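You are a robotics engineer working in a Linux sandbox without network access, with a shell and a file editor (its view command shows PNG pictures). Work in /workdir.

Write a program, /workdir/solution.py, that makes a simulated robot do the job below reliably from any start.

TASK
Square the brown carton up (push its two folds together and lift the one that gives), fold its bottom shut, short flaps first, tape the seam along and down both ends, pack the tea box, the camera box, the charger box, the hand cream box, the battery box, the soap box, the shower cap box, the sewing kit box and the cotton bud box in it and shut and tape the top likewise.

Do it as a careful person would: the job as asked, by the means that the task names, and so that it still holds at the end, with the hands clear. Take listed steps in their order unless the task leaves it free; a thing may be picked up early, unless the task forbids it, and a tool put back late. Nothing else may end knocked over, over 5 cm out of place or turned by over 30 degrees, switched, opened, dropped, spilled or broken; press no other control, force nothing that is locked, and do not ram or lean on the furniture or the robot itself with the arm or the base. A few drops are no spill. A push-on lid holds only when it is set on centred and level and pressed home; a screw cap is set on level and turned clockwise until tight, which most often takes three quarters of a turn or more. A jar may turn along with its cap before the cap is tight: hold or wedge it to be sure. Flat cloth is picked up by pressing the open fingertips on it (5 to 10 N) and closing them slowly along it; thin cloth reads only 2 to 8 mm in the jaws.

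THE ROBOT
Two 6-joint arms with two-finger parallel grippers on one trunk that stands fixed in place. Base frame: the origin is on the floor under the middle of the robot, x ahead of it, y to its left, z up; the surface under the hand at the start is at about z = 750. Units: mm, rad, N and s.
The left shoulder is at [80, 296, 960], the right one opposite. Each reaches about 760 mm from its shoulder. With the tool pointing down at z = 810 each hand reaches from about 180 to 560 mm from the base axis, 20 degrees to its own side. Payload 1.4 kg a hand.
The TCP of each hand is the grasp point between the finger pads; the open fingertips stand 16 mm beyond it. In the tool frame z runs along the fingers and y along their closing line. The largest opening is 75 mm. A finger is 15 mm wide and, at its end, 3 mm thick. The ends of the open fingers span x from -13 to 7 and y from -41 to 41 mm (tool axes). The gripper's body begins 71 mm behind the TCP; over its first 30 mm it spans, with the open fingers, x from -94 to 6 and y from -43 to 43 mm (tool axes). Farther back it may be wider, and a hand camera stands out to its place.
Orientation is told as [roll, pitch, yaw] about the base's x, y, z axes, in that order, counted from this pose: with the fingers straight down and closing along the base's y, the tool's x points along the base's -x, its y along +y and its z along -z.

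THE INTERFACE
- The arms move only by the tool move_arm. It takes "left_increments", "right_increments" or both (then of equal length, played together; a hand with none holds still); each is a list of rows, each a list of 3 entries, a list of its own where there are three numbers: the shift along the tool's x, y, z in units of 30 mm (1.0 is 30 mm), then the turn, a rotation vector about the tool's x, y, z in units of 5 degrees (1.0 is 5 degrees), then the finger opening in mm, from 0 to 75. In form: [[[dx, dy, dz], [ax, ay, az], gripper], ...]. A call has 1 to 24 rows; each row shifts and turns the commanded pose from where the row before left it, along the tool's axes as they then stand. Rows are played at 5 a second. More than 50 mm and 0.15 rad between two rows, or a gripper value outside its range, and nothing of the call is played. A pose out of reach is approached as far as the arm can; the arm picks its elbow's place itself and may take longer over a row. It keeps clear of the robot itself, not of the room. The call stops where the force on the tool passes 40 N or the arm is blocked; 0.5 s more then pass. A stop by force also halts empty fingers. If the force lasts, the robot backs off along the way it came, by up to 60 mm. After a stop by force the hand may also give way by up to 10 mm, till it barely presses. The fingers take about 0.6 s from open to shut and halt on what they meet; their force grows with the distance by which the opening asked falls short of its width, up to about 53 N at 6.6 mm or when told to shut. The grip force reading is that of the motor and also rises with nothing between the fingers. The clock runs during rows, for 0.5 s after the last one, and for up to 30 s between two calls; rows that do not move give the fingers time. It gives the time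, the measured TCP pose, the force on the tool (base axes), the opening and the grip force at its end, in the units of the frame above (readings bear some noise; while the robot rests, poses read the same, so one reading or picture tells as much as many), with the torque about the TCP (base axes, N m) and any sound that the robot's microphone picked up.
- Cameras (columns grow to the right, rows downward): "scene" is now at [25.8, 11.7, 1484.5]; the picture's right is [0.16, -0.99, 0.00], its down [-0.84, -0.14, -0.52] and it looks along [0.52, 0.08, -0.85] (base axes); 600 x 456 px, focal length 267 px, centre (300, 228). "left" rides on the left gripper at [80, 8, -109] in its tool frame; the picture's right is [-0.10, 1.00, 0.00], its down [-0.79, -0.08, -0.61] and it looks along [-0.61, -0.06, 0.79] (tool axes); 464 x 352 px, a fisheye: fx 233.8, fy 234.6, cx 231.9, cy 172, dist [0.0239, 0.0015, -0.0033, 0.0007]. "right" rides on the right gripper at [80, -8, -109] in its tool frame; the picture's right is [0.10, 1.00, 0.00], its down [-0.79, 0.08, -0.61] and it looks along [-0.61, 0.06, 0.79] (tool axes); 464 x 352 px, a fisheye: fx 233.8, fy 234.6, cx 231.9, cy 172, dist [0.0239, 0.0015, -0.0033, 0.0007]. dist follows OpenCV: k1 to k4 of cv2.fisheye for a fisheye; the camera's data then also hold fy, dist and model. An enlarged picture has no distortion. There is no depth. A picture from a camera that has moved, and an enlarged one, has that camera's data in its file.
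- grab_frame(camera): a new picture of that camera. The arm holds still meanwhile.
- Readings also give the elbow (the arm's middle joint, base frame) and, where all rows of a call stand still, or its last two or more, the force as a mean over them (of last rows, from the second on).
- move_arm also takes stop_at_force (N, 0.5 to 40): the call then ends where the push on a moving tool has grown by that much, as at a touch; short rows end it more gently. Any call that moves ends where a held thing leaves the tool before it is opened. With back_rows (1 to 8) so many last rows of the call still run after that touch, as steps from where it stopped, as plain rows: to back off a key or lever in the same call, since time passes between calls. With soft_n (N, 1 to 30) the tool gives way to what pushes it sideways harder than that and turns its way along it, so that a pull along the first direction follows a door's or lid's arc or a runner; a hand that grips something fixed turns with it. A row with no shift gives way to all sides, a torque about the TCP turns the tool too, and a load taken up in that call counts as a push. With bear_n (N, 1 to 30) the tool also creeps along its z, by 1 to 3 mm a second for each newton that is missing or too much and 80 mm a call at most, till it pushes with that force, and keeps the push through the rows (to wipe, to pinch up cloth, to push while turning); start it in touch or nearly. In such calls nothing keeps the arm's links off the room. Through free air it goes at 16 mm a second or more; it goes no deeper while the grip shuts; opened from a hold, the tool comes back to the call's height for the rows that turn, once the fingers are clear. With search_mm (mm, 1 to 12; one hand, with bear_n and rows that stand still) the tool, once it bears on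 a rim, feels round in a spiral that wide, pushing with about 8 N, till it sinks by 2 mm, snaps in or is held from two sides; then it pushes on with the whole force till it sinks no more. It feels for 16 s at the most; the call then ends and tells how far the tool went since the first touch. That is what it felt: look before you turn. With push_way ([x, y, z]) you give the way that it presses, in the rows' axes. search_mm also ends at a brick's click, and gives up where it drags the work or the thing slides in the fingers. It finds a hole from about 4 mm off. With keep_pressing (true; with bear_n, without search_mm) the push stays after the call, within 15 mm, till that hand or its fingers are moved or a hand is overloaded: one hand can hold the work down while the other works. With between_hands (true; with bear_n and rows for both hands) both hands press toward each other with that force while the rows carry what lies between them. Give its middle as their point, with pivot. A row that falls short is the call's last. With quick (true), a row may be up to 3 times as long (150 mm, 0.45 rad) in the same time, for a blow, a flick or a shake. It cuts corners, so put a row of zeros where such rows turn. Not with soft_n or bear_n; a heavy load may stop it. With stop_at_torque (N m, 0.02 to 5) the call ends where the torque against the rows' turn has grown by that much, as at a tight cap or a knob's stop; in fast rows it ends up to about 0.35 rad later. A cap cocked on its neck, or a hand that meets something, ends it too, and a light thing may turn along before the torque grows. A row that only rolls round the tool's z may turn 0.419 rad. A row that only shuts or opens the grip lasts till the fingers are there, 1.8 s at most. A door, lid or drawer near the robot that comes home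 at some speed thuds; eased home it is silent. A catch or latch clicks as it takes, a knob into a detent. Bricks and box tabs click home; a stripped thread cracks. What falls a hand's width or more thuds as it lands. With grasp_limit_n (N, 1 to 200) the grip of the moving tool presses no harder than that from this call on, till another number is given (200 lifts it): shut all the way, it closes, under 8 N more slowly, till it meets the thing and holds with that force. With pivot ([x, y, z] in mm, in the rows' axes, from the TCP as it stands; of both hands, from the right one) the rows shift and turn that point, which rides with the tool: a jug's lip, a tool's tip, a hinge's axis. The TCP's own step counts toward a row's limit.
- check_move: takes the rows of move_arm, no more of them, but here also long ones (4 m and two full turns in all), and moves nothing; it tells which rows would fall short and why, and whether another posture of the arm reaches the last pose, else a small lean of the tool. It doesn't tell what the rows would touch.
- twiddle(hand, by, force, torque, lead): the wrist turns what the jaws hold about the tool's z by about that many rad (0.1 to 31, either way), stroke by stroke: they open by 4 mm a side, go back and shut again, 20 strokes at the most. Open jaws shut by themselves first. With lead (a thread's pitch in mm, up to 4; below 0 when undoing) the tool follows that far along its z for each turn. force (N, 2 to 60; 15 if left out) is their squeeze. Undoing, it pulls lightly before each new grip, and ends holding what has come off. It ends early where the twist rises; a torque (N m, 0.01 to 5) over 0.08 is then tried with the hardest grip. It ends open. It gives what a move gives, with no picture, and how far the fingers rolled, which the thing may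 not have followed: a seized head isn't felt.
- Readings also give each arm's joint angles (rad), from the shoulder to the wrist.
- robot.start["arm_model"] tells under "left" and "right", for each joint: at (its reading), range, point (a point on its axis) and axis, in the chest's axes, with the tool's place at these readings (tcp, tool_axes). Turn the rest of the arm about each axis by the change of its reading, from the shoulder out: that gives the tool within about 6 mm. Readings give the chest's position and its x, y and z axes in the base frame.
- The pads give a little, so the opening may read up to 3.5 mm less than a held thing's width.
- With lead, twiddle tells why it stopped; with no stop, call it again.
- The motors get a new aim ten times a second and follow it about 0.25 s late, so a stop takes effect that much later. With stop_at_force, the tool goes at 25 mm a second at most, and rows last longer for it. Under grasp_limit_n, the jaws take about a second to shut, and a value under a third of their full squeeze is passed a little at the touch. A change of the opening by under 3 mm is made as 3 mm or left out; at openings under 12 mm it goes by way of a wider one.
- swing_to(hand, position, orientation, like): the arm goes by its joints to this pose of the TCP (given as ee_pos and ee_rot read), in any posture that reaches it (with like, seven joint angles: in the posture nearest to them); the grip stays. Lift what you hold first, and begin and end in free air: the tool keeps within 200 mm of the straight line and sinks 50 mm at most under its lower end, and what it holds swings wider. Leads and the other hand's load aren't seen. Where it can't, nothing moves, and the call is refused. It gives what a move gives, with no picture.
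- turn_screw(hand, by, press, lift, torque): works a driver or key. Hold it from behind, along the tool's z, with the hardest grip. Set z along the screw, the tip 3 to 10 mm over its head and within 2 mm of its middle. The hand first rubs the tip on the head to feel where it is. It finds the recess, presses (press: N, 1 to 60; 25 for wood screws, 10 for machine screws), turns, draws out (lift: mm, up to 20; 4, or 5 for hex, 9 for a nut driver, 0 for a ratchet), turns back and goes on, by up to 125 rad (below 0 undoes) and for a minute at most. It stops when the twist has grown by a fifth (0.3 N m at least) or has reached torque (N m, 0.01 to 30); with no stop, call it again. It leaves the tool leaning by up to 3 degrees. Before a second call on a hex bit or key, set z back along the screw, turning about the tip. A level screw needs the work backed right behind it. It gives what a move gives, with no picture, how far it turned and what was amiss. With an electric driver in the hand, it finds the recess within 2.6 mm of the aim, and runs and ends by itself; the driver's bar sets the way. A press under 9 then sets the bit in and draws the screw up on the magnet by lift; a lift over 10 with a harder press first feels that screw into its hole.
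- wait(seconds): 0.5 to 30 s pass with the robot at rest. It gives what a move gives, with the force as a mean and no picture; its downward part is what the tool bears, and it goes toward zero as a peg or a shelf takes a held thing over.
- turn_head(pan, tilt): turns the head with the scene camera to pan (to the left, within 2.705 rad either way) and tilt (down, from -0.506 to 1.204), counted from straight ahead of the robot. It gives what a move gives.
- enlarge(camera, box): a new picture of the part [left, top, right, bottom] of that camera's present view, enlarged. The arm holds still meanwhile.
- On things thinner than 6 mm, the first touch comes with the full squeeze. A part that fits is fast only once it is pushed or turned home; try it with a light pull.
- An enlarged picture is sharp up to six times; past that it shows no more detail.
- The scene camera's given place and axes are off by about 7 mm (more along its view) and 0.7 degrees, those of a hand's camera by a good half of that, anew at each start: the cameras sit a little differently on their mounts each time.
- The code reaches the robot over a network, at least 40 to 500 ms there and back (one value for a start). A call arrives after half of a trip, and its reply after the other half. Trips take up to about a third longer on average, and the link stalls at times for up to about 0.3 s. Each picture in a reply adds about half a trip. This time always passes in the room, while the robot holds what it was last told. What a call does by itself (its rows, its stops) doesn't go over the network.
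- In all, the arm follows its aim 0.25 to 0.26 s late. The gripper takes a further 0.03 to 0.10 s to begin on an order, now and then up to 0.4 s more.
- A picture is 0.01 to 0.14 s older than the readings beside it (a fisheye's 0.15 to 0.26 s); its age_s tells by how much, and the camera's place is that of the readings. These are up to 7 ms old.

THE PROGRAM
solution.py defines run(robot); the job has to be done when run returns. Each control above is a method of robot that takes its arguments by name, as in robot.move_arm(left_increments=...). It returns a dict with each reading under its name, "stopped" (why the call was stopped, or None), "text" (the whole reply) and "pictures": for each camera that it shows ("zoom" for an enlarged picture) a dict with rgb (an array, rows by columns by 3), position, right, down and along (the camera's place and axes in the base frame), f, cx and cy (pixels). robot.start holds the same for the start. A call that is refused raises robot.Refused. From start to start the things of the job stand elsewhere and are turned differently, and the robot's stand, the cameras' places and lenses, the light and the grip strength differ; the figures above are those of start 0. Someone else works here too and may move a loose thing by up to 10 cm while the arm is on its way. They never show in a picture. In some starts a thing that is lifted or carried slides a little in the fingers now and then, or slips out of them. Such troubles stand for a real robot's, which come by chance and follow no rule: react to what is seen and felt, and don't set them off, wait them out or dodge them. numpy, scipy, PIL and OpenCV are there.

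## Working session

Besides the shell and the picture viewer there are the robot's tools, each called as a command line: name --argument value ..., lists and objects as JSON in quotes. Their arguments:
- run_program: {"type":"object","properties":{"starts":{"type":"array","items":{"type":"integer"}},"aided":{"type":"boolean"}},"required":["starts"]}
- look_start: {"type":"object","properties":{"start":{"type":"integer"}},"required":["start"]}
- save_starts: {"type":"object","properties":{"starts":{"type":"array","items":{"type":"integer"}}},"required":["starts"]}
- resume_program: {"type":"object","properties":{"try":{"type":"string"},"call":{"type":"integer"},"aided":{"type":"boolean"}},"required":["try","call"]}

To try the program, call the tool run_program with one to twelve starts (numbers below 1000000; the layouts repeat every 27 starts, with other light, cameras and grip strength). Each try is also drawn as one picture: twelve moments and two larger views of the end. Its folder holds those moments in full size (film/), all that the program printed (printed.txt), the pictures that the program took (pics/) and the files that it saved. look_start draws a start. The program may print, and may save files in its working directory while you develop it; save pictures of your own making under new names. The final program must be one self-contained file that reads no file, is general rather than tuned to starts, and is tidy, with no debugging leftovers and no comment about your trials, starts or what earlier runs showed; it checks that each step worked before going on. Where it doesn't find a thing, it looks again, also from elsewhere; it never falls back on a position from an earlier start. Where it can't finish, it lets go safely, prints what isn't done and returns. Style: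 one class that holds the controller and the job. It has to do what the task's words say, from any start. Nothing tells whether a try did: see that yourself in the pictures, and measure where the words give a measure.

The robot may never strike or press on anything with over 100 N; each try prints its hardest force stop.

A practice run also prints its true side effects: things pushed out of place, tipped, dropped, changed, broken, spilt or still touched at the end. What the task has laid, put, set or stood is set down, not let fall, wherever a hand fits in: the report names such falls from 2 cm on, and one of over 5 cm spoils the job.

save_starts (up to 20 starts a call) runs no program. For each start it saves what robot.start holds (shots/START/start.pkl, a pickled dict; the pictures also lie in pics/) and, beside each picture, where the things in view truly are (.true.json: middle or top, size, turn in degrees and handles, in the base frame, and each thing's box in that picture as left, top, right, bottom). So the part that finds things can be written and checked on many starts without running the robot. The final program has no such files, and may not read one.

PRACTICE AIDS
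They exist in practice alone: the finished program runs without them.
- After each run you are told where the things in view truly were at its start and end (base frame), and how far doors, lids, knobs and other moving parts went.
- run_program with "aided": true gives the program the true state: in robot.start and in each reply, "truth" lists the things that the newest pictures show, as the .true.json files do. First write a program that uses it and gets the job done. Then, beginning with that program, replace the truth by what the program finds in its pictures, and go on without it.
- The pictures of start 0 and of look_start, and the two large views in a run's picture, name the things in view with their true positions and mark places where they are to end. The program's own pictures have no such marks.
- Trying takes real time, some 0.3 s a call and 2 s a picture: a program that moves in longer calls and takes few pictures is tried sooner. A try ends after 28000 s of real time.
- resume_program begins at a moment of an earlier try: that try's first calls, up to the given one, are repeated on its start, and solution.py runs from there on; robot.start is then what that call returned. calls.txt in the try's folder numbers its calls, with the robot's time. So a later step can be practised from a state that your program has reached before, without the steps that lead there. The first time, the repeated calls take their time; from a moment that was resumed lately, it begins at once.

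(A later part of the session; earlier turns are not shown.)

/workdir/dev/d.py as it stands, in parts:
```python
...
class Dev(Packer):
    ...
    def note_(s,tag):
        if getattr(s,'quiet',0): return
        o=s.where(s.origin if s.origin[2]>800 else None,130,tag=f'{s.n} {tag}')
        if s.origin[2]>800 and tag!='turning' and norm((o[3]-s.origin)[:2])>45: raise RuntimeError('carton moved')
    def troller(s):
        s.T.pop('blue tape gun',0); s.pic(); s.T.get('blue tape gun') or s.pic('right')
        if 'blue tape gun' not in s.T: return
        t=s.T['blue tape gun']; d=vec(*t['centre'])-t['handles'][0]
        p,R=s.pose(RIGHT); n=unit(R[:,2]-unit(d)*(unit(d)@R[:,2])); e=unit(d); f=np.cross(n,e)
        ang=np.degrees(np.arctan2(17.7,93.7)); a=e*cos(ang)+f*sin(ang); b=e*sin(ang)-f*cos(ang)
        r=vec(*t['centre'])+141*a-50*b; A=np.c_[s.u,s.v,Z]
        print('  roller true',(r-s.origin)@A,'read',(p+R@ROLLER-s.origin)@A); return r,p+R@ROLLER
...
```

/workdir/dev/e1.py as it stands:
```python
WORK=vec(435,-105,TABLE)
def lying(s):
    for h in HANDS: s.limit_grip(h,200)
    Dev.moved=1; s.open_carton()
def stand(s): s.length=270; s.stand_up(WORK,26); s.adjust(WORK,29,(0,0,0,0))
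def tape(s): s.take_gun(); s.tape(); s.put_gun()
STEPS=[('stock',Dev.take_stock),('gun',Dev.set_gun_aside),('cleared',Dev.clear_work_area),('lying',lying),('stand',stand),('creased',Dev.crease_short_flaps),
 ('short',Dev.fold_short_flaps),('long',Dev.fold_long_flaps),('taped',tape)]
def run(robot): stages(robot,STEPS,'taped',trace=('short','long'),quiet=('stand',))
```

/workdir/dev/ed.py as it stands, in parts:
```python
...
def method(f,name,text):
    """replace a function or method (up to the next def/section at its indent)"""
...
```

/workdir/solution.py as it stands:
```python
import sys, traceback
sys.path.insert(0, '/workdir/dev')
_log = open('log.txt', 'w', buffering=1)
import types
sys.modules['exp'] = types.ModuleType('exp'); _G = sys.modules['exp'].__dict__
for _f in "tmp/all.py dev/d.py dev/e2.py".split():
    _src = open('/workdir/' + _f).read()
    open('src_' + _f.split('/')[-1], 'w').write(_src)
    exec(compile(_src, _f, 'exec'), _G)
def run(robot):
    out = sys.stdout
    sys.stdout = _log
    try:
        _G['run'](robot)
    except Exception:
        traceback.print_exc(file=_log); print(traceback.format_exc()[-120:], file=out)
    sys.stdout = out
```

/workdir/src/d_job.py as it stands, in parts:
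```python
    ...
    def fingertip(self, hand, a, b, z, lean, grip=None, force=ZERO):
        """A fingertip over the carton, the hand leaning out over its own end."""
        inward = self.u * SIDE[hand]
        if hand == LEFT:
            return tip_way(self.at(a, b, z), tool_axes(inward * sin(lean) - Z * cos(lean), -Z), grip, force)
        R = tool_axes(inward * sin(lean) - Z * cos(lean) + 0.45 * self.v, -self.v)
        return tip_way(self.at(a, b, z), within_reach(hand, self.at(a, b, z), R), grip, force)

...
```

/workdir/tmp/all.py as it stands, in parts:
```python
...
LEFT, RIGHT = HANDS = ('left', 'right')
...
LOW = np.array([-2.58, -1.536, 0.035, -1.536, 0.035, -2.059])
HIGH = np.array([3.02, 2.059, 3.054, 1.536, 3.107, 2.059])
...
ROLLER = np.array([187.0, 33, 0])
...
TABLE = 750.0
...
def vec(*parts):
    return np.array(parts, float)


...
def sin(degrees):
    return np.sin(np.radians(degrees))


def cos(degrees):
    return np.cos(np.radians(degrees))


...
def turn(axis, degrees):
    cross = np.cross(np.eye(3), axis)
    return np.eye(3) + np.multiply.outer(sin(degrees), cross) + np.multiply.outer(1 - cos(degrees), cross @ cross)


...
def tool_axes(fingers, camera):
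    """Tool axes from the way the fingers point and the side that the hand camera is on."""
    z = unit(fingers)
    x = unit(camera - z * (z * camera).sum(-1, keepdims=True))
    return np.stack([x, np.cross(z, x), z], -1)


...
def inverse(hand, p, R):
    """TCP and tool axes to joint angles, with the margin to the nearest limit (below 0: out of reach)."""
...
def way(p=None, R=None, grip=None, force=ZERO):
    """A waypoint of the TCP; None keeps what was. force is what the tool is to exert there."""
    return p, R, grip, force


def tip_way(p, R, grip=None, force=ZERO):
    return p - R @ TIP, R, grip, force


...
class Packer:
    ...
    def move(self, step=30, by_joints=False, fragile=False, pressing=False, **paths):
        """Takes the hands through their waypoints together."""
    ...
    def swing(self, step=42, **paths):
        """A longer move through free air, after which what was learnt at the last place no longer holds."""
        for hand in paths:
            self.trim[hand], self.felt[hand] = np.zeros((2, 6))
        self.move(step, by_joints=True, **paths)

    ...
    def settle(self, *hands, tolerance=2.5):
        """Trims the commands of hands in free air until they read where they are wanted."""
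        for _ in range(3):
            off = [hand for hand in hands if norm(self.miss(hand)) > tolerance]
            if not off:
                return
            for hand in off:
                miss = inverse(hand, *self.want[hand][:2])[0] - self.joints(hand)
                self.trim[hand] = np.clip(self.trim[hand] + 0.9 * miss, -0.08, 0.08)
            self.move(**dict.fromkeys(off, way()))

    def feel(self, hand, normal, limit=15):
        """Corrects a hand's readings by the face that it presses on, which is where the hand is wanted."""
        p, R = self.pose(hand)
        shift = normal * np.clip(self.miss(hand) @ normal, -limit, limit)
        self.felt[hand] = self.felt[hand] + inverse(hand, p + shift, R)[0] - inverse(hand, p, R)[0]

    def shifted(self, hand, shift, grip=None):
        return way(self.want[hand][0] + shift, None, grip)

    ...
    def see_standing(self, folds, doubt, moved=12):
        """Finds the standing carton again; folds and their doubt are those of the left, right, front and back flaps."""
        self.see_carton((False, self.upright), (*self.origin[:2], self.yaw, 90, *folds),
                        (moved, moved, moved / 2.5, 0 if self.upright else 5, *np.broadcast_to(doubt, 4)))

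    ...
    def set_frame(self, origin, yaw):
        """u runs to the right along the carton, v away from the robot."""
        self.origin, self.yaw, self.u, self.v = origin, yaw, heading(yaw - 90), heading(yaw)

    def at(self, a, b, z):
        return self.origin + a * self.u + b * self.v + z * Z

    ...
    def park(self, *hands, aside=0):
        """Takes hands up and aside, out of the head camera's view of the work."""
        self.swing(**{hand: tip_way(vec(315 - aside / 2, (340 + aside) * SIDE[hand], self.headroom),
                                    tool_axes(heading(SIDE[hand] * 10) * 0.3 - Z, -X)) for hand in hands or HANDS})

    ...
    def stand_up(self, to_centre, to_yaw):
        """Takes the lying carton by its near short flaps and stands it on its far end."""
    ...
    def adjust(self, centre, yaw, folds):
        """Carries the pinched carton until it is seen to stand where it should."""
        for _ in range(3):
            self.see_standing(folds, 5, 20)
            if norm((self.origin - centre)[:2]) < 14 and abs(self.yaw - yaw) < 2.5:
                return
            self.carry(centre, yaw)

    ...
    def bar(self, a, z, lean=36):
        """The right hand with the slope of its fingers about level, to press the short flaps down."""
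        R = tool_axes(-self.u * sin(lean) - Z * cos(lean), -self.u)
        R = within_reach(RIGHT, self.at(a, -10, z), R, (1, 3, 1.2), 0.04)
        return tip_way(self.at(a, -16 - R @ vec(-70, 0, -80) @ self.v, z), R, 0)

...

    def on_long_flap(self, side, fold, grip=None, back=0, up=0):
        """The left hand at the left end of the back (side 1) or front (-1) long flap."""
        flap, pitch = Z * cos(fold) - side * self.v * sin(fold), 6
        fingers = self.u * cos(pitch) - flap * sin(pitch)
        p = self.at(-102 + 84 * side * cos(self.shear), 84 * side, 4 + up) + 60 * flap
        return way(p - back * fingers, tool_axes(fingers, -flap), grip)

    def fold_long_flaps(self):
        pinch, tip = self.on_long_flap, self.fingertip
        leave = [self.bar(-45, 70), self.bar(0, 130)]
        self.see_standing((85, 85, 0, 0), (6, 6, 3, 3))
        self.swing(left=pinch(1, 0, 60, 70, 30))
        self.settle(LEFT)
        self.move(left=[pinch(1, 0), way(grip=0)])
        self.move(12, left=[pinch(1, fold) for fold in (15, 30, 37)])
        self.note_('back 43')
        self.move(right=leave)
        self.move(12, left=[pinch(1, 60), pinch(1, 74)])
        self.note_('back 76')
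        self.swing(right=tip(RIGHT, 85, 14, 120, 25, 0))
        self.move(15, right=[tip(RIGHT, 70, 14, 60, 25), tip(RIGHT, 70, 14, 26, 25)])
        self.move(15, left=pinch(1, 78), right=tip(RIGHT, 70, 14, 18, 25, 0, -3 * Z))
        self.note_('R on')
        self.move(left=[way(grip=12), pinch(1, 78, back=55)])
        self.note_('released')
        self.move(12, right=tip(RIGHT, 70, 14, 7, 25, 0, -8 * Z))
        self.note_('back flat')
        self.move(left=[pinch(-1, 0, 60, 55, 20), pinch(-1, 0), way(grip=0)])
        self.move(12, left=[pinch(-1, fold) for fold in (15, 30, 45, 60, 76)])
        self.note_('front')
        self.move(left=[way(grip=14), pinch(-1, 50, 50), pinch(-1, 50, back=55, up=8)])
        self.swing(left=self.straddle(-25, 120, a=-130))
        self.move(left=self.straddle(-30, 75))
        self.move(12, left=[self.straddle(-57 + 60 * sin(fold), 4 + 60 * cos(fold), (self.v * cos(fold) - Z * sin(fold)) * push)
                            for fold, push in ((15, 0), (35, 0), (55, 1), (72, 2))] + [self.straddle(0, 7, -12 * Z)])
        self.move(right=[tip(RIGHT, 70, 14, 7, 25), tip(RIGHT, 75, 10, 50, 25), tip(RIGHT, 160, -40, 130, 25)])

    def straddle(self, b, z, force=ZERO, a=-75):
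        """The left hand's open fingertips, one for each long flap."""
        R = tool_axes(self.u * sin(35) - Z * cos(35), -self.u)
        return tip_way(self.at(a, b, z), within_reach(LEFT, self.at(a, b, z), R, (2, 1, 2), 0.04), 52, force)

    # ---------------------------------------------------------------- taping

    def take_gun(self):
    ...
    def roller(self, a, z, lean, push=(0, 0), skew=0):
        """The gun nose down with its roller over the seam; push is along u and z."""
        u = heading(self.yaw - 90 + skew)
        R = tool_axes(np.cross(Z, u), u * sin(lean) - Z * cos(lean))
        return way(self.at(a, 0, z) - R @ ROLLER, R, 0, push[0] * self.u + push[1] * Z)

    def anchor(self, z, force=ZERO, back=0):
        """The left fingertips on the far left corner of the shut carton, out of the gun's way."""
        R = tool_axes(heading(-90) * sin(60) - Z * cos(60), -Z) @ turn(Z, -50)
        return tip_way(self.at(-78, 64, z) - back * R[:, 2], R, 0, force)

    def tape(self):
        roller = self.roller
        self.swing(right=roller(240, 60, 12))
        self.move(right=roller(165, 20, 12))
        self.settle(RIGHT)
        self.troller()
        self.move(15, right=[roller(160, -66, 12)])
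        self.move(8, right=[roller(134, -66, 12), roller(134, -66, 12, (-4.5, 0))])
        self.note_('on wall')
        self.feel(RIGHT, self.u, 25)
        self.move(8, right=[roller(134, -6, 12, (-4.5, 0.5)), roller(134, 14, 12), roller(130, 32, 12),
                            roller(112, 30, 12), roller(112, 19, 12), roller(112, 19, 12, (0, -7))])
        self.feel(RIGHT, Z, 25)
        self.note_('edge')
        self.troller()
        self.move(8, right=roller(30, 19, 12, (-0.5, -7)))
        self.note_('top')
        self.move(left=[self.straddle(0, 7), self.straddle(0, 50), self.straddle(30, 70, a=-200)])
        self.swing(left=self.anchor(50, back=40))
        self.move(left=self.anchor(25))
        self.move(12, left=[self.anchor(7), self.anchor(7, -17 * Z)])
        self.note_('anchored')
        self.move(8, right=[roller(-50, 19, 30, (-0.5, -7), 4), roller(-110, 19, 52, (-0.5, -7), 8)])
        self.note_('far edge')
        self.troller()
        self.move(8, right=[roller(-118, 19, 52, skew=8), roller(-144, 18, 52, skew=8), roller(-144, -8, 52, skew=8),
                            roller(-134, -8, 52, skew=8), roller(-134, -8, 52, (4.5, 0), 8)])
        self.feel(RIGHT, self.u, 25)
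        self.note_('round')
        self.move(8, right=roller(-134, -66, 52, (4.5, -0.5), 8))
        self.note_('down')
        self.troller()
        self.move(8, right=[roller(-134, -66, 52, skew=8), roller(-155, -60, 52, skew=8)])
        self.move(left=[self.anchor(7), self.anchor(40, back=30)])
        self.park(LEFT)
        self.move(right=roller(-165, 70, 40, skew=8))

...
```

```bash
cd /workdir && cat src/a_xgun.py; cat dev/gun.py | cut -c1-200; sed -n 1,200p src/a_vision.py
```

```text
def ring(radius, angles):
    """Points on the upper face of the lying gun's roll, from the place on the handle where it is gripped."""
    return vec(82, 25, 24) + radius * heading(angles)


def find_gun(view):
    """The grip and yaw of the lying tape gun by its blue hub and handle and its orange roll, and how well they match."""
    def share(mask, places, yaws, points):
        pixels = project(view, places[:, None] + points @ turn(Z, -yaws))
        return (sample(mask, pixels).sum(1)) / (sample(view.clear, pixels).sum(1) + 0.1 * len(points))

    def edge_score(x, reach):
        axes = turn(Z, x[:, 3])
        step, seen = steps(view, x[:, None, None, :3] + rims @ axes.transpose(0, 2, 1)[:, None], reach)
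        return (contrast(step) * seen).mean(1) + box_score(view, vec(60, 11, 16), x[:, :3] + axes @ vec(-48, 0, -1), axes, reach)

    warmth = view.sharp[..., 0] - view.sharp[..., 1]
    warmth -= np.median(warmth[view.clear > 0])
    blue, orange = np.float32(warmth < -0.3) * view.clear, np.float32(warmth > 0.3) * view.clear
    around, handle = np.arange(0, 360, 24), grid(np.arange(-100, 5, 8), (-5, 5), (12,))
    places = grid(np.arange(220, 820, 7), np.arange(-760, -120, 7), (GUN_GRIP,))
    hubs = share(blue, places, 0, ring(27, around)) * share(orange, places, 0, ring(46, around))
    yaws = np.arange(-180, 180, 3)
    places = places[hubs.argmax()] + ring(0, 0) - ring(0, 0) @ turn(Z, -yaws)
    handles = share(blue, places, yaws, handle)
    best = np.argmax(np.convolve(handles, np.ones(3), 'same'))
    rims = np.concatenate([ring(radius, around[:, None] + np.linspace(-10, 10, 7)) for radius in (37.5, 55)])
    x = climb(edge_score, (*places[best], yaws[best]), (5, 5, 0, 3), 15)[0]
    return x[:3], x[3], min(hubs.max(), handles[best])
TG=axes(V(0,0,-1),V(0,-1,0))
ROLLER=V(187,-33,0)
def gpose(roller,trav,lean):
    trav=np.radians(trav)
    d=V(np.cos(trav),np.sin(trav),0); l=np.radians(lean)
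    a=-V(0,0,1)*np.cos(l)-d*np.sin(l); b=-d*np.cos(l)+V(0,0,1)*np.sin(l)
    G=np.c_[a,b,np.cross(a,b)]
    return roller-G@ROLLER,G@TG
GW=(V(0,0,5.0),V(54,-15,0))
def gcmd(roller,trav,lean,F=(0,0,0)): return loaded('right',gpose(np.asarray(roller,float),trav,lean),GW,(F,TG.T@ROLLER))
def groller(s): p,R=s.pose('right'); return p+R@TG.T@ROLLER
def gst(s,k,tag,c=None,w=55):
    z=s.zo(k.P(90,0,0) if c is None else c,w); g=s.T.get('blue tape gun'); r=groller(s)-k.c
    print(tag,'roller(read)',V(r@k.u,r@k.v,r[2]),'F',s.r['right_wrist_force'],g and [g[i] for i in('centre','handles','tilt')],s.heard); s.ang(); s.heard=[]
def gc(k,a,z,l,Fu=0,Fz=0,b=0,t=0,yw=0):
    r=k.P(a,b,z); p,R=gpose(r,np.degrees(np.arctan2(-k.u[1],-k.u[0]))+yw,l); Q=rv(k.u*np.radians(t))
    return loaded('right',(r+Q@(p-r),Q@R),GW,(k.u*Fu+Z*Fz,TG.T@ROLLER))
def gline(s,k,t):
    r=groller(s)-k.c; ax=s.pose('right')[1][:,2]; print(t,V(r@k.u,r@k.v,r[2]),'axis up %.1f yaw %.1f'%(np.degrees(ax[2]),np.degrees(-ax@k.u)),s.r['right_wrist_force'],[h[7:] for h in s.heard]); s.hear


def make_view(picture):
    """A picture as tints, blurred much and little, with its camera; axes are its right, down and along."""
    position, axes = vec(*picture['position']), np.c_[picture['right'], picture['down'], picture['along']]
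    light = np.log(picture['rgb'].astype(np.float32) + 8)
    tints = np.dstack([light[..., 0] - light[..., 1], light[..., 2] - light[..., 1], light[..., 1]])
    return View(position, axes, vec(picture['f'], picture.get('fy', picture['f'])), vec(picture['cx'], picture['cy']) - 0.5,
                picture.get('dist'), cv2.GaussianBlur(tints, (0, 0), 2.2), cv2.GaussianBlur(tints, (0, 0), 0.7),
                np.ones(tints.shape[:2], np.float32))


def project(view, points):
    local = (points - view.position) @ view.axes
    across = local[..., :2]
    if view.dist is None:
        return view.middle + view.focal * across / np.maximum(local[..., 2:], 1)
    radius = norm(across) + 1e-9
    angle = np.arctan2(radius, local[..., 2])
    return view.middle + view.focal * across * (angle * np.polyval([*view.dist[::-1], 1], angle ** 2) / radius)[..., None]


def sample(image, pixels):
    """The image at the pixels; 0 outside it."""
    flat = pixels.reshape(-1, 2).astype(np.float32)
    padded = np.resize(flat, (len(flat) // 1000 + 1, 1000, 2))
    values = cv2.remap(image, padded, None, cv2.INTER_LINEAR)
    return values.reshape(-1, *image.shape[2:])[:len(flat)].reshape(pixels.shape[:-1] + image.shape[2:])


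def hide(view, points):
    """Marks the hull of the points as hiding what is behind it."""
    ahead = points[(points - view.position) @ view.axes[:, 2] > 5]
    if len(ahead):
        hull = cv2.convexHull(np.clip(project(view, ahead), -5000, 5000).astype(np.int32))
        cv2.fillConvexPoly(view.clear, hull, 0)
        cv2.polylines(view.clear, [hull], True, 0, 9)


def steps(view, lines, reach):
    """The mean step in tint across lines of points (..., point, xyz), with the share of each that is in sight."""
    pixels = project(view, lines)
    along = np.gradient(pixels, axis=-2)
    aside = reach * along[..., ::-1] * (1, -1) / (norm(along)[..., None] + 1e-9)
    image = view.soft if reach > 2 else view.sharp
    seen = np.floor(sample(view.clear, pixels + aside) * sample(view.clear, pixels - aside) + 0.01)
    step = (sample(image, pixels + aside) - sample(image, pixels - aside)) * seen[..., None]
    return step.sum(-2) / (seen.sum(-1, keepdims=True) + 0.5), seen.mean(-1)


def contrast(step):
    return np.log1p(norm(step * (2.5, 2.5, 1)) / 0.1)


def climb(score, start, spread, rounds=12, count=120):
    """The parameters near start with the best score(parameters, reach in pixels), by a narrowing random search."""
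    random = np.random.default_rng(0)
    best, spread = vec(*start), np.diag(vec(*spread))
    for i in range(rounds):
        moves = np.r_[np.zeros((1, len(best))), random.normal(size=(count, len(best)))] @ spread
        scores = score(best + moves, 3.0 if i < rounds // 3 else 1.3)
        elite = moves[np.argsort(-scores)[:count // 9]]
        spread = np.linalg.cholesky(0.7 * elite.T @ elite / len(elite) + 0.3 * spread.T @ spread + 1e-9 * np.eye(len(best))).T
        best = best + (elite[0] + elite.mean(0)) / 2
    return best, scores.max()


_ALONG = np.linspace(-0.8, 0.8, 7)
EDGES = np.array([np.insert(np.tile(corner, (len(_ALONG), 1)), axis, _ALONG, 1)
                  for axis in range(3) for corner in grid((-1, 1), (-1, 1))])
EDGE_FACES = np.array([np.diag(edge[3])[edge[3] != 0] for edge in EDGES.round(3)])


def box_score(view, half, centre, axes, reach):
    """How well the edges of a box at these poses match the picture."""
    rows = axes.transpose(0, 2, 1)
    eye = np.einsum('nij,nj->ni', rows, view.position - centre)
    facing = ((EDGE_FACES @ eye.T).T - (np.abs(EDGE_FACES) @ half).T).max(1) / norm(eye)[:, None]
    step, seen = steps(view, centre[:, None, None] + (EDGES * half) @ rows[:, None], reach)
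    weight = (facing > 0) * np.repeat(half, 4)
    return (contrast(step) * seen * weight).sum(1) / weight.sum(1)


def fit_box(view, box, spread, rounds=12):
    """The box, moved (x, y, z, yaw) to where the picture shows it, and the score of the match."""
    found, score = climb(lambda x, reach: box_score(view, box.half, x[:, :3], turn(Z, x[:, 3]), reach),
                         (*box.centre, box.yaw), spread, rounds)
    return Block(found[:3], found[3], box.half), score


def tint_miss(view, name, tints, table):
    """How far tints, against the table's there, are from a box's, in units of what is usual."""
    tint = vec(*TINTS[name])
    usual = np.r_[[0.04 + 0.25 * norm(tint[:2])] * 2, 0.1 + 0.3 * norm(tint[:2]) + 0.15 * abs(tint[2])]
    return norm((tints - table - tint) / usual)


def likeness(view, name, box, table_tint):
    """How much a box's top has its tint, from 0 to 1."""
    top = project(view, box.centre + (grid(_ALONG, _ALONG, (1,)) * box.half) @ turn(Z, -box.yaw))
    ring = project(view, box.centre - box.half[2] * Z + 62 * heading(np.arange(0, 360, 10)))
    table = np.r_[table_tint, np.percentile(sample(view.sharp, ring)[:, 2], 70) - 0.03]
    return np.exp(-tint_miss(view, name, np.median(sample(view.sharp, top), 0), table) ** 2 / 12)


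def find_table(view):
    """The table's top by its front edge, and its tint."""
    tint = np.median(sample(view.sharp, project(view, grid(np.arange(380, 660, 10), np.arange(100, 380, 10), (TABLE,)))), 0)
    like = np.float32(norm(view.sharp[..., :2] - tint[:2]) < 0.08) * (view.sharp[..., 2] > tint[2] - 0.45)
    distance, yaw = grid(np.arange(100, 420, 4), np.arange(-52, 53, 2)).T
    ahead, aside = grid((-30, -18, -6, 6, 18, 30), np.arange(-450, 451, 30)).T
    pixels = project(view, (np.c_[ahead, aside, 0 * ahead] + distance[:, None, None] * X) @ turn(Z, -yaw) + TABLE * Z)
    best = ((sample(like, pixels) - 0.5) * sample(view.clear, pixels) * np.sign(ahead)).sum(1).argmax()
    return Block((distance[best] + 260) * heading(yaw[best]) + TABLE * Z, yaw[best], vec(252, 900, 100)), tint[:2]


def find_box(view, name, half, table, table_tint):
    """Searches the table for a box that lies with these half sizes. Gives the best match and its score."""
    xs, ys = np.arange(200, 850, 4), np.arange(-520, 600, 4)
    points = grid(xs, ys, (TABLE + 2 * half[2],)).reshape(len(xs), len(ys), 3)
    pixels = project(view, points)
    tints = sample(view.sharp, pixels)
    around = np.dstack([np.broadcast_to(table_tint, (len(xs), len(ys), 2)), cv2.medianBlur(np.uint8(tints[..., 2] * 40), 35) / 40])
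    like = np.exp(-tint_miss(view, name, tints, around) ** 2 / 2) * sample(view.clear, pixels)
    blobs = (cv2.blur(like, (9, 9)) - cv2.blur(like, (29, 29))) * (gap(table, points) < -38)
    best = None, 0
    for _ in range(4):
        peak = np.unravel_index(blobs.argmax(), blobs.shape)
        if blobs[peak] < 0.1:
            break
        blobs[norm(points - points[peak]) < 45] = 0
        tries = grid(*[np.arange(-18, 19, 6)] * 2, (-half[2],), np.arange(0, 180, 12)) + np.r_[points[peak], 0]
        scores = box_score(view, half, tries[:, :3], turn(Z, tries[:, 3]), 3)
        for quarter in (tries[:, 3] < 90, tries[:, 3] >= 90):
            start = tries[quarter][scores[quarter].argmax()]
            box, score = fit_box(view, Block(start[:3], start[3], half), (3, 3, 0, 7))
            score *= likeness(view, name, box, table_tint) * (gap(table, box.centre) < -32)
            best = max(best, (box, score), key=lambda match: match[1])
    return best


def sight(view, pixels):
    """The directions of pixels in the camera's own axes."""
    across = (pixels - view.middle) / view.focal
    radius = angle = norm(across)[..., None] + 1e-9
    if view.dist is None:
        return unit(np.concatenate([across, radius ** 0], -1))
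    for _ in range(5):
        angle = radius / np.polyval([*view.dist[::-1], 1], angle ** 2)
    return np.concatenate([across / radius * np.sin(angle), np.cos(angle)], -1)


def fingertip_pixel(brightest, guess):
    """The end of the dark fingertip that points up in a hand camera's picture near a pixel."""
    pixels = guess + grid(np.arange(-22, 22, 0.25), np.arange(-22, 22, 0.25))[:, ::-1].reshape(176, 176, 2)
    patch = np.exp(sample(brightest, pixels))
    dark, light = np.percentile(patch, (4, 60))
    labels, sizes = cv2.connectedComponentsWithStats(np.uint8(patch <= 0.72 * dark + 0.28 * light + 0.01))[1:3]
    finger = pixels[labels == 1 + sizes[1:, cv2.CC_STAT_AREA].argmax()]
    top = finger[:, 1].min()
    return vec(finger[finger[:, 1] < top + 3, 0].mean(), top)


def refine(residuals, doubt):
    """The corrections, each expected within its doubt, that make the residual vectors small; outliers weigh less."""
    x = np.zeros(len(doubt))
    for scale in (8, 4, 2, 1, 1, 1):
        now = residuals(x)
        weight = np.repeat(1 / np.hypot(1, norm(now) / scale), 3) / 0.8
        slopes = np.stack([(residuals(x + step) - now).ravel() for step in np.eye(len(x)) * 1e-3], 1) / 1e-3
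        x -= np.linalg.lstsq(np.r_[slopes * weight[:, None], np.diag(1 / doubt)],
                             np.r_[now.ravel() * weight, x / doubt], rcond=None)[0]
    return x
```

View /workdir/tmp/a.png

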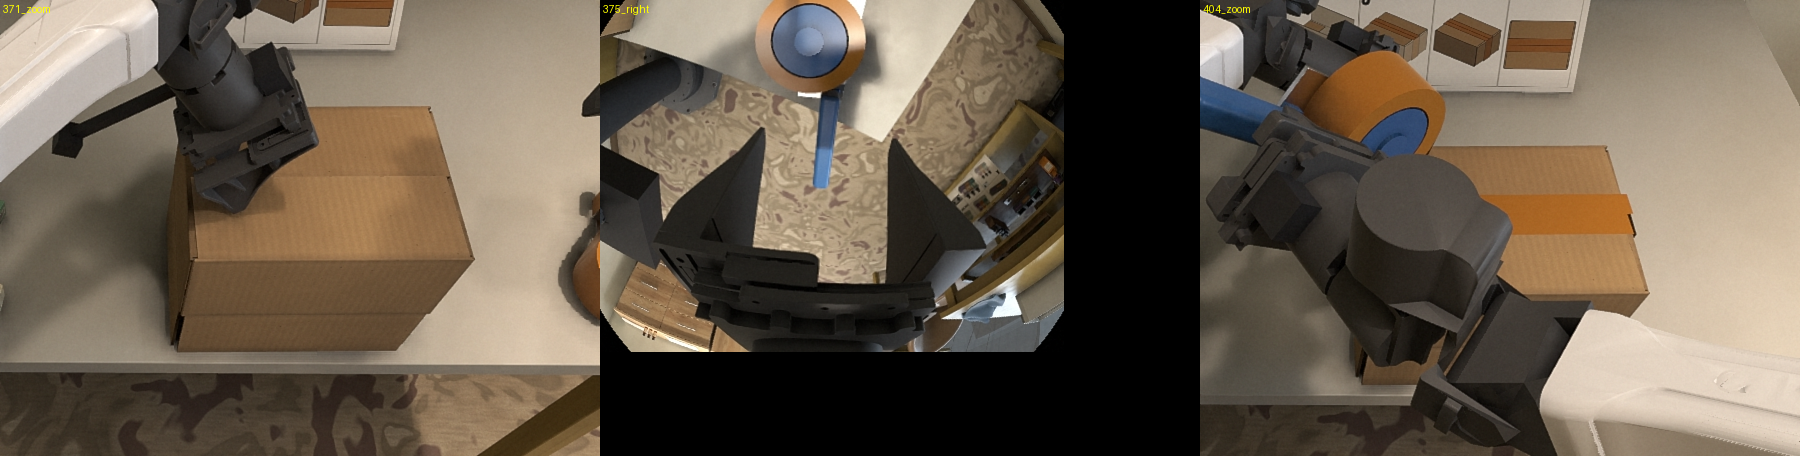

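```bash
cd /workdir
python3 - <<'E'
import sys; sys.path.insert(0,'dev'); from ed import *
sub('src/b_motion.py',"""                self.trim[hand] = np.clip(self.trim[hand] + 0.9 * miss, -0.08, 0.08)
""","""                sent = inverse(hand, *self.sent[hand])[0]
                self.trim[hand] = np.clip(self.trim[hand] + np.clip(0.9 * miss, LOW - sent, HIGH - sent), -0.1, 0.1)
""")
method('src/d_job.py','on_long_flap','''
    def on_long_flap(self, side, fold, grip=None, back=0, up=0):
        """The left hand at the left end of the back (side 1) or front (-1) long flap."""
        flap, pitch = Z * cos(fold) - side * self.v * sin(fold), 6 + back / 7
        fingers = self.u * cos(pitch) - flap * sin(pitch)
        p = self.at(-102 + 84 * side * cos(self.shear) - back, 84 * side, 4 + up) + 60 * flap
        return way(p, tool_axes(fingers, -flap), grip)

    def swivel(self):
        """Draws the carton's left end in by its pinched flap, until the arms can pass each other in taping."""
        angle = np.clip((14.5 + self.origin @ vec(0.06, 0.082, 0) - self.yaw) / 1.24, 0, 24)
        pivot, Q = self.at(160, 0, 0), turn(Z, angle)
        forces = {LEFT: -2 * self.v, RIGHT: -5 * Z}
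        self.move(8, **{hand: [way(force=forces[hand]), way(pivot + Q @ (p - pivot), Q @ R, force=forces[hand]), way(force=force)]
                        for hand, (p, R, _, force) in self.want.items()})
        self.set_frame(pivot + Q @ (self.origin - pivot), self.yaw + angle)
''')
method('src/d_job.py','fold_long_flaps','''
    def fold_long_flaps(self):
        pinch, tip = self.on_long_flap, self.fingertip
        self.see_standing((85, 85, 0, 0), (6, 6, 3, 3))
        self.swing(left=pinch(1, 0, 60, 70, 25))
        self.settle(LEFT)
        self.move(left=[pinch(1, 0), way(grip=0)])
        self.move(12, left=[pinch(1, fold) for fold in (15, 30, 40)])
        self.note_('back 43')
        self.swing(30, right=[self.bar(-45, 70), self.bar(0, 130)])
        self.move(12, left=[pinch(1, 60), pinch(1, 74)])
        self.note_('back 76')
        self.swing(right=tip(RIGHT, 85, 20, 120, 25, 0))
        self.move(15, right=[tip(RIGHT, 70, 20, 60, 25), tip(RIGHT, 70, 20, 26, 25)])
        self.move(15, left=pinch(1, 80), right=tip(RIGHT, 70, 20, 16, 25, 0, -3.5 * Z))
        self.note_('R on')
        self.move(left=[pinch(1, 80, 34, up=12), pinch(1, 80, back=55, up=12)])
        self.note_('released')
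        self.move(12, right=tip(RIGHT, 70, 20, 7, 25, 0, -8 * Z))
        self.note_('back flat')
        self.move(left=pinch(-1, 0, 60, 55, 20))
        self.see_standing((90, 90, 0, 90), (1, 1, 3, 3))
        self.move(left=[pinch(-1, 0, 60, 45), pinch(-1, 0), way(grip=0)])
        self.move(12, left=[pinch(-1, fold) for fold in (15, 30, 45, 60, 76)])
        self.note_('front')
        self.swivel()
        self.note_('swivelled')
        self.move(left=[way(grip=14), pinch(-1, 50, 50), pinch(-1, 50, back=55, up=8)])
        self.swing(left=self.straddle(-25, 120, a=-130))
        self.see_standing((90, 90, 40, 90), (1, 1, 6, 3))
        self.move(left=self.straddle(-30, 75))
        self.move(12, left=[self.straddle(-57 + 60 * sin(fold), 4 + 60 * cos(fold), (self.v * cos(fold) - Z * sin(fold)) * push)
                            for fold, push in ((15, 0), (35, 0), (55, 1), (72, 2))] + [self.straddle(0, 7, -12 * Z)])
        self.move(right=[way(), self.shifted(RIGHT, 45 * Z), tip(RIGHT, 160, -40, 130, 25)])
        self.park(RIGHT)
        self.see_standing((90, 90, 90, 90), (1, 1, 5, 5))
''')
sub('src/d_job.py',"self.at(a, 0, z) - R @ ROLLER","self.at(a, self.aside, z) - R @ ROLLER")
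method('src/d_job.py','tape','''
    def tape(self):
        roller, self.aside = self.roller, -6
        self.swing(right=roller(240, 60, 12))
        self.move(right=roller(165, 20, 12))
        self.settle(RIGHT)
        self.troller()
        self.move(15, right=[roller(160, -62, 12)])
        self.move(8, right=[roller(134, -62, 12), roller(134, -62, 12, (-4.5, 0))])
        self.feel(RIGHT, self.u, 25)
        for z in range(-55, -5, 7):
            self.move(8, right=roller(134, z, 12, (-4.5, 0.5)))
        self.move(8, right=[roller(134, 14, 12), roller(130, 32, 12), roller(112, 30, 12), roller(112, 19, 12), roller(112, 19, 12, (0, -7))])
        self.feel(RIGHT, Z, 25)
        for a in (105, 98, 91, 84, 77, 70, 40):
            self.move(8, right=roller(a, 19, 12, (-0.5, -7)))
        self.note_('top')
        self.move(left=[self.straddle(0, 7), self.straddle(0, 50), self.straddle(30, 70, a=-200)])
        self.swing(left=self.anchor(50, back=40))
        self.move(left=self.anchor(25))
        self.move(12, left=[self.anchor(7), self.anchor(7, -17 * Z)])
        self.move(8, right=[roller(-50, 19, 28, (-0.5, -7), 5), roller(-110, 19, 45, (-0.5, -7), 10)])
        self.note_('far edge')
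        self.troller()
        self.move(8, right=[roller(-118, 19, 45, skew=10), roller(-146, 18, 45, skew=10), roller(-146, -8, 45, skew=10),
                            roller(-136, -8, 45, skew=10), roller(-136, -8, 45, (4.5, 0), 10)])
        self.feel(RIGHT, self.u, 25)
        for z in range(-15, -65, -7):
            self.move(8, right=roller(-136, z, 45, (4.5, -0.5), 10))
        self.note_('down')
        self.troller()
        self.move(8, right=[roller(-136, -62, 45, skew=10), roller(-157, -56, 45, skew=10)])
        self.move(left=[self.anchor(7), self.anchor(40, back=30)])
        self.park(LEFT)
        self.move(right=roller(-165, 70, 40, skew=10))
''')
sub('dev/e1.py',"WORK=vec(435,-105,TABLE)","WORK=vec(462,-115,TABLE)")
sub('dev/e1.py',"s.stand_up(WORK,26); s.adjust(WORK,29,","s.stand_up(WORK-(12,12,0),8); s.adjust(WORK,11,")
sub('dev/e1.py',"trace=('short','long')","trace=('taped',)")
E
dev/mk.sh tmp/all.py dev/d.py dev/e1.py; python3 dry.py 2 | tail -20
```

```text
  lean see_gun 895 right [ 12. -12.  -0.]
han:l0 cam:l3 sew:l10 sho:rP18 sho:r17 sho:l12 bat:r20 bat:l12   near crease 1107 right 0 cam fflap
  near fold_short_flaps 1144 right -2 body rflap
  near fold_short_flaps 1146 right -2 body rflap
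  near fold_short_flaps 1147 right 4 body rflap
  near fold_long_flaps 1176 right 5 body bflap
  near fold_long_flaps 1180 right 4 cam fflap
  near fold_long_flaps 1181 right 2 cam fflap
  near fold_long_flaps 1185 right 2 cam fflap
  near swivel 1164 right -2 body fflap
  near fold_long_flaps 1195 left 12 tip fflap
  near fold_long_flaps 1198 left 0 body fflap
dry ok
```

```bash
cd /workdir && python3 - <<'E'
import sys; sys.path.insert(0,'dev'); from ed import *
sub('src/d_job.py',"+ 0.45 * self.v, -self.v)\n        return tip_way(self.at(a, b, z), within","+ 0.45 * self.v, 0.7 * self.u - self.v)\n        return tip_way(self.at(a, b, z), within")
E
python3 dry.py 2 | tail -8
```

```text
  near fold_short_flaps 1146 right -2 body rflap
  near fold_short_flaps 1147 right 4 body rflap
  near fold_long_flaps 1176 right 5 body bflap
  near swivel 1164 right -1 body fflap
  near fold_long_flaps 1195 left 12 tip fflap
  near fold_long_flaps 1198 left 0 body fflap
  near fold_long_flaps 1200 right -2 body fflap
dry ok
```

run_program --starts '[0,2,7,12]' --aided true

```text
start 0: the program ran to its end; ended at 474 s after 287 calls; force stops 0; side effects: none; picture: runs/107_start0/film.png
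truly, at the start (base frame, mm): brown carton middle [375.0, -38.0, 752.0], turned -78.0 degrees; tea box middle [364.0, 145.0, 773.0], turned -100.0 degrees; brown carton inside top [331.0, -47.0, 838.0], turned -78.0 degrees; camera box middle [471.0, 197.0, 772.0], turned -64.0 degrees; charger box middle [549.0, 112.0, 767.0], turned 169.0 degrees; hand cream box middle [350.0, 265.0, 768.0], turned 124.0 degrees; battery box middle [645.0, 132.0, 764.0], turned 36.0 degrees; soap box middle [647.0, 230.0, 762.0], turned 177.0 degrees; shower cap box middle [362.0, 346.0, 762.0], turned -168.0 degrees; sewing kit box middle [495.0, 290.0, 760.0], turned 75.0 degrees; cotton bud box middle [628.0, -119.0, 761.0], turned -148.0 degrees; brown carton front bottom flap middle [283.0, -57.0, 752.0], turned to 0.0 degrees (shut 90.0, open 0.0); brown carton left bottom flap middle [279.0, -22.0, 759.0], turned to 0.0 degrees (shut 90.0, open 0.0); brown carton left wall middle [367.0, -4.0, 759.0], turned to 2.0 degrees (shut 90.0, open 0.0); brown carton back bottom flap middle [317.0, -223.0, 762.0], turned to 0.0 degrees (shut 90.0, open 0.0); brown carton back wall middle [409.0, -204.0, 762.0], turned to 178.0 degrees (shut 90.0, open 0.0)
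truly, at the end (base frame, mm): brown carton middle [352.0, -197.0, 886.0], turned -64.0 degrees; tea box middle [454.0, 439.0, 773.0], turned -159.0 degrees; brown carton inside top [430.0, -159.0, 931.0], turned -64.0 degrees; camera box middle [562.0, 444.0, 772.0], turned 17.0 degrees; charger box middle [317.0, 444.0, 767.0], turned -149.0 degrees; hand cream box middle [350.0, 265.0, 768.0], turned 124.0 degrees; battery box middle [676.0, 377.0, 764.0], turned 12.0 degrees; soap box middle [647.0, 230.0, 762.0], turned 177.0 degrees; shower cap box middle [362.0, 346.0, 762.0], turned -168.0 degrees; sewing kit box middle [495.0, 290.0, 760.0], turned 75.0 degrees; cotton bud box middle [583.0, 345.0, 761.0], turned -160.0 degrees; blue tape gun middle [435.0, -551.0, 779.0], turned 30.0 degrees; brown carton right top flap middle [484.0, -268.0, 797.0], turned to -0.0 degrees (shut 90.0, open 0.0); brown carton right bottom flap middle [465.0, -230.0, 935.0], turned to 87.5 degrees (shut 90.0, open 0.0); brown carton front top flap middle [352.0, -197.0, 793.0], turned to -0.0 degrees (shut 90.0, open 0.0); brown carton front bottom flap middle [383.0, -182.0, 963.0], turned to 52.5 degrees (shut 90.0, open 0.0)
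truly, parts that move: brown carton front bottom flap turns from 90 (shut) to 0 (open) degrees: 0 at the start, -1.5 to 90.3 on the way, 52.5 at the end; brown carton left bottom flap turns from 90 (shut) to 0 (open) degrees: 0 at the start, -2.3 to 102 on the way, 87.5 at the end; brown carton left wall turns from 90 (shut) to 0 (open) degrees: 2 at the start, 2 to 121.7 on the way, 89.9 at the end; brown carton back bottom flap turns from 90 (shut) to 0 (open) degrees: 0 at the start, -1.7 to 90.3 on the way, 52.5 at the end; brown carton back wall turns from 90 (shut) to 0 (open) degrees: 178 at the start, 58.3 to 178 on the way, 90.1 at the end; brown carton back top flap turns from 90 (shut) to 0 (open) degrees: 0 at the start, 0 to 0 on the way, 0 at the end; brown carton left top flap turns from 90 (shut) to 0 (open) degrees: 0 at the start, 0 to 0 on the way, 0 at the end; brown carton front top flap turns from 90 (shut) to 0 (open) degrees: 0 at the start, 0 to 0 on the way, -0 at the end

start 2: the program ran to its end; ended at 710 s after 473 calls; force stops 0; side effects: none; picture: runs/107_start2/film.png
truly, at the start (base frame, mm): tea box middle [472.0, 274.0, 773.0], turned 117.0 degrees; brown carton inside top [455.0, -137.0, 838.0], turned -83.0 degrees; camera box middle [668.0, 70.0, 772.0], turned 149.0 degrees; charger box middle [589.0, 296.0, 767.0], turned -136.0 degrees; hand cream box middle [507.0, 61.0, 768.0], turned 39.0 degrees; battery box middle [697.0, -161.0, 764.0], turned -80.0 degrees; soap box middle [404.0, 134.0, 762.0], turned -99.0 degrees; shower cap box middle [693.0, -30.0, 762.0], turned 91.0 degrees; sewing kit box middle [715.0, 159.0, 760.0], turned 148.0 degrees; brown carton left bottom flap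 middle [406.0, -108.0, 759.0], turned to 0.0 degrees (shut 90.0, open 0.0); brown carton front bottom flap middle [406.0, -143.0, 752.0], turned to 0.0 degrees (shut 90.0, open 0.0); brown carton left wall middle [495.0, -96.0, 759.0], turned to 2.0 degrees (shut 90.0, open 0.0); brown carton back bottom flap middle [428.0, -311.0, 762.0], turned to 0.0 degrees (shut 90.0, open 0.0); brown carton back wall middle [521.0, -300.0, 762.0], turned to 178.0 degrees (shut 90.0, open 0.0); brown carton left top flap middle [584.0, -85.0, 759.0], turned to 0.0 degrees (shut 90.0, open 0.0); brown carton front top flap middle [592.0, -119.0, 752.0], turned to 0.0 degrees (shut 90.0, open 0.0)
truly, at the end (base frame, mm): brown carton middle [345.0, -175.0, 886.0], turned -66.0 degrees; tea box middle [472.0, 274.0, 773.0], turned 117.0 degrees; brown carton inside top [425.0, -140.0, 931.0], turned -66.0 degrees; camera box middle [674.0, 368.0, 772.0], turned -158.0 degrees; charger box middle [589.0, 296.0, 767.0], turned -136.0 degrees; hand cream box middle [543.0, 374.0, 768.0], turned 9.0 degrees; battery box middle [574.0, 198.0, 764.0], turned -11.0 degrees; soap box middle [404.0, 134.0, 762.0], turned -99.0 degrees; shower cap box middle [497.0, 160.0, 762.0], turned 118.0 degrees; sewing kit box middle [419.0, 371.0, 760.0], turned -172.0 degrees; cotton bud box middle [413.0, 229.0, 761.0], turned 32.0 degrees; blue tape gun middle [395.0, -612.0, 779.0], turned 20.0 degrees; brown carton right wall middle [475.0, -254.0, 886.0], turned to 88.1 degrees (shut 90.0, open 0.0); brown carton left wall middle [377.0, -31.0, 886.0], turned to 88.1 degrees (shut 90.0, open 0.0); brown carton right bottom flap middle [459.0, -214.0, 933.0], turned to 90.0 degrees (shut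 90.0, open 0.0); brown carton left bottom flap middle [393.0, -71.0, 933.0], turned to 90.0 degrees (shut 90.0, open 0.0)
truly, parts that move: brown carton left bottom flap turns from 90 (shut) to 0 (open) degrees: 0 at the start, -2.1 to 91 on the way, 90 at the end; brown carton front bottom flap turns from 90 (shut) to 0 (open) degrees: 0 at the start, -1.5 to 90.3 on the way, 90.2 at the end; brown carton left wall turns from 90 (shut) to 0 (open) degrees: 2 at the start, 2 to 119.2 on the way, 88.1 at the end; brown carton back bottom flap turns from 90 (shut) to 0 (open) degrees: 0 at the start, -1.6 to 90.3 on the way, 90.3 at the end; brown carton back wall turns from 90 (shut) to 0 (open) degrees: 178 at the start, 60.8 to 178 on the way, 91.9 at the end; brown carton left top flap turns from 90 (shut) to 0 (open) degrees: 0 at the start, 0 to 0 on the way, 0 at the end; brown carton front top flap turns from 90 (shut) to 0 (open) degrees: 0 at the start, 0 to 0 on the way, 0 at the end; brown carton back top flap turns from 90 (shut) to 0 (open) degrees: 0 at the start, 0 to 0.4 on the way, 0.4 at the end

start 7: the program ran to its end; ended at 465 s after 263 calls; force stops 0; side effects: none; picture: runs/107_start7/film.png
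truly, at the start (base frame, mm): brown carton middle [377.0, 15.0, 752.0], turned -93.0 degrees; tea box middle [345.0, 465.0, 773.0], turned 89.0 degrees; brown carton inside top [332.0, 18.0, 838.0], turned -93.0 degrees; camera box middle [368.0, 332.0, 772.0], turned 51.0 degrees; charger box middle [317.0, 197.0, 767.0], turned 23.0 degrees; hand cream box middle [516.0, 265.0, 768.0], turned -16.0 degrees; battery box middle [578.0, 1.0, 764.0], turned 157.0 degrees; soap box middle [460.0, 199.0, 762.0], turned -177.0 degrees; shower cap box middle [604.0, -104.0, 762.0], turned -87.0 degrees; sewing kit box middle [513.0, 354.0, 760.0], turned -74.0 degrees; cotton bud box middle [579.0, 162.0, 761.0], turned 39.0 degrees; brown carton front bottom flap middle [283.0, 20.0, 752.0], turned to 0.0 degrees (shut 90.0, open 0.0); brown carton left bottom flap middle [289.0, 55.0, 759.0], turned to 0.0 degrees (shut 90.0, open 0.0); brown carton back bottom flap middle [273.0, -149.0, 762.0], turned to 0.0 degrees (shut 90.0, open 0.0); brown carton left wall middle [379.0, 50.0, 759.0], turned to 2.0 degrees (shut 90.0, open 0.0); brown carton back wall middle [367.0, -154.0, 762.0], turned to 178.0 degrees (shut 90.0, open 0.0)
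truly, at the end (base frame, mm): brown carton middle [332.0, -176.0, 886.0], turned -62.0 degrees; tea box middle [345.0, 465.0, 773.0], turned 89.0 degrees; brown carton inside top [409.0, -135.0, 931.0], turned -62.0 degrees; camera box middle [368.0, 332.0, 772.0], turned 51.0 degrees; charger box middle [317.0, 197.0, 767.0], turned 23.0 degrees; hand cream box middle [516.0, 265.0, 768.0], turned -16.0 degrees; battery box middle [614.0, 511.0, 764.0], turned -158.0 degrees; soap box middle [460.0, 199.0, 762.0], turned -177.0 degrees; shower cap box middle [537.0, 468.0, 762.0], turned 19.0 degrees; sewing kit box middle [513.0, 354.0, 760.0], turned -74.0 degrees; cotton bud box middle [437.0, 511.0, 761.0], turned 28.0 degrees; blue tape gun middle [453.0, -552.0, 779.0], turned 31.0 degrees; brown carton right wall middle [467.0, -246.0, 886.0], turned to 87.7 degrees (shut 90.0, open 0.0); brown carton right top flap middle [467.0, -246.0, 797.0], turned to -0.0 degrees (shut 90.0, open 0.0); brown carton right bottom flap middle [449.0, -207.0, 933.0], turned to 90.0 degrees (shut 90.0, open 0.0); brown carton left wall middle [354.0, -30.0, 886.0], turned to 87.7 degrees (shut 90.0, open 0.0)
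truly, parts that move: brown carton front bottom flap turns from 90 (shut) to 0 (open) degrees: 0 at the start, -1.5 to 90.3 on the way, 90.2 at the end; brown carton left bottom flap turns from 90 (shut) to 0 (open) degrees: 0 at the start, -2.8 to 91.9 on the way, 90 at the end; brown carton back bottom flap turns from 90 (shut) to 0 (open) degrees: 0 at the start, -1.6 to 90.3 on the way, 90.3 at the end; brown carton left wall turns from 90 (shut) to 0 (open) degrees: 2 at the start, 2 to 122 on the way, 87.7 at the end; brown carton back wall turns from 90 (shut) to 0 (open) degrees: 178 at the start, 58 to 178 on the way, 92.3 at the end; brown carton back top flap turns from 90 (shut) to 0 (open) degrees: 0 at the start, 0 to 0.9 on the way, 0.4 at the end; brown carton left top flap turns from 90 (shut) to 0 (open) degrees: 0 at the start, 0 to 0.3 on the way, 0.2 at the end; brown carton front top flap turns from 90 (shut) to 0 (open) degrees: 0 at the start, -0.7 to 0 on the way, -0.7 at the end

start 12: the program ran to its end; ended at 638 s after 332 calls; force stops 0; side effects: none; picture: runs/107_start12/film.png
truly, at the start (base frame, mm): brown carton middle [389.0, -138.0, 752.0], turned -95.0 degrees; tea box middle [466.0, 114.0, 773.0], turned 67.0 degrees; brown carton inside top [345.0, -134.0, 838.0], turned -95.0 degrees; camera box middle [637.0, 215.0, 772.0], turned 79.0 degrees; charger box middle [560.0, 106.0, 767.0], turned -64.0 degrees; hand cream box middle [633.0, 0.0, 768.0], turned 171.0 degrees; battery box middle [612.0, -67.0, 764.0], turned -8.0 degrees; soap box middle [328.0, 126.0, 762.0], turned -68.0 degrees; shower cap box middle [566.0, -294.0, 762.0], turned 160.0 degrees; sewing kit box middle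 [314.0, 276.0, 760.0], turned -55.0 degrees; cotton bud box middle [630.0, -161.0, 761.0], turned 120.0 degrees; brown carton left bottom flap middle [303.0, -95.0, 759.0], turned to 0.0 degrees (shut 90.0, open 0.0); brown carton front bottom flap middle [296.0, -130.0, 752.0], turned to 0.0 degrees (shut 90.0, open 0.0); brown carton left wall middle [392.0, -103.0, 759.0], turned to 2.0 degrees (shut 90.0, open 0.0); brown carton back bottom flap middle [281.0, -299.0, 762.0], turned to 0.0 degrees (shut 90.0, open 0.0); brown carton back wall middle [375.0, -307.0, 762.0], turned to 178.0 degrees (shut 90.0, open 0.0)
truly, at the end (base frame, mm): brown carton middle [337.0, -179.0, 886.0], turned -64.0 degrees; tea box middle [377.0, 353.0, 773.0], turned 11.0 degrees; brown carton inside top [415.0, -141.0, 931.0], turned -64.0 degrees; camera box middle [636.0, 217.0, 772.0], turned 80.0 degrees; charger box middle [537.0, 273.0, 767.0], turned -2.0 degrees; hand cream box middle [568.0, 353.0, 768.0], turned -173.0 degrees; battery box middle [681.0, 352.0, 764.0], turned 4.0 degrees; soap box middle [328.0, 126.0, 762.0], turned -68.0 degrees; shower cap box middle [476.0, 354.0, 762.0], turned -83.0 degrees; sewing kit box middle [314.0, 276.0, 760.0], turned -55.0 degrees; cotton bud box middle [534.0, 178.0, 761.0], turned 167.0 degrees; blue tape gun middle [391.0, -608.0, 779.0], turned 20.0 degrees; brown carton right wall middle [470.0, -254.0, 886.0], turned to 87.7 degrees (shut 90.0, open 0.0); brown carton right top flap middle [470.0, -254.0, 797.0], turned to -0.0 degrees (shut 90.0, open 0.0); brown carton left wall middle [364.0, -34.0, 886.0], turned to 87.7 degrees (shut 90.0, open 0.0); brown carton right bottom flap middle [453.0, -214.0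, 933.0], turned to 90.0 degrees (shut 90.0, open 0.0)
truly, parts that move: brown carton left bottom flap turns from 90 (shut) to 0 (open) degrees: 0 at the start, -1.9 to 91.5 on the way, 90 at the end; brown carton front bottom flap turns from 90 (shut) to 0 (open) degrees: 0 at the start, -1.5 to 90.3 on the way, 90.2 at the end; brown carton left wall turns from 90 (shut) to 0 (open) degrees: 2 at the start, 2 to 121.2 on the way, 87.7 at the end; brown carton back bottom flap turns from 90 (shut) to 0 (open) degrees: 0 at the start, -1.6 to 90.3 on the way, 90.3 at the end; brown carton back wall turns from 90 (shut) to 0 (open) degrees: 178 at the start, 58.8 to 178 on the way, 92.3 at the end; brown carton back top flap turns from 90 (shut) to 0 (open) degrees: 0 at the start, -0.1 to 0.2 on the way, -0.1 at the end; brown carton left top flap turns from 90 (shut) to 0 (open) degrees: 0 at the start, 0 to 0 on the way, 0 at the end; brown carton front top flap turns from 90 (shut) to 0 (open) degrees: 0 at the start, -0.6 to 0 on the way, -0.6 at the end
```

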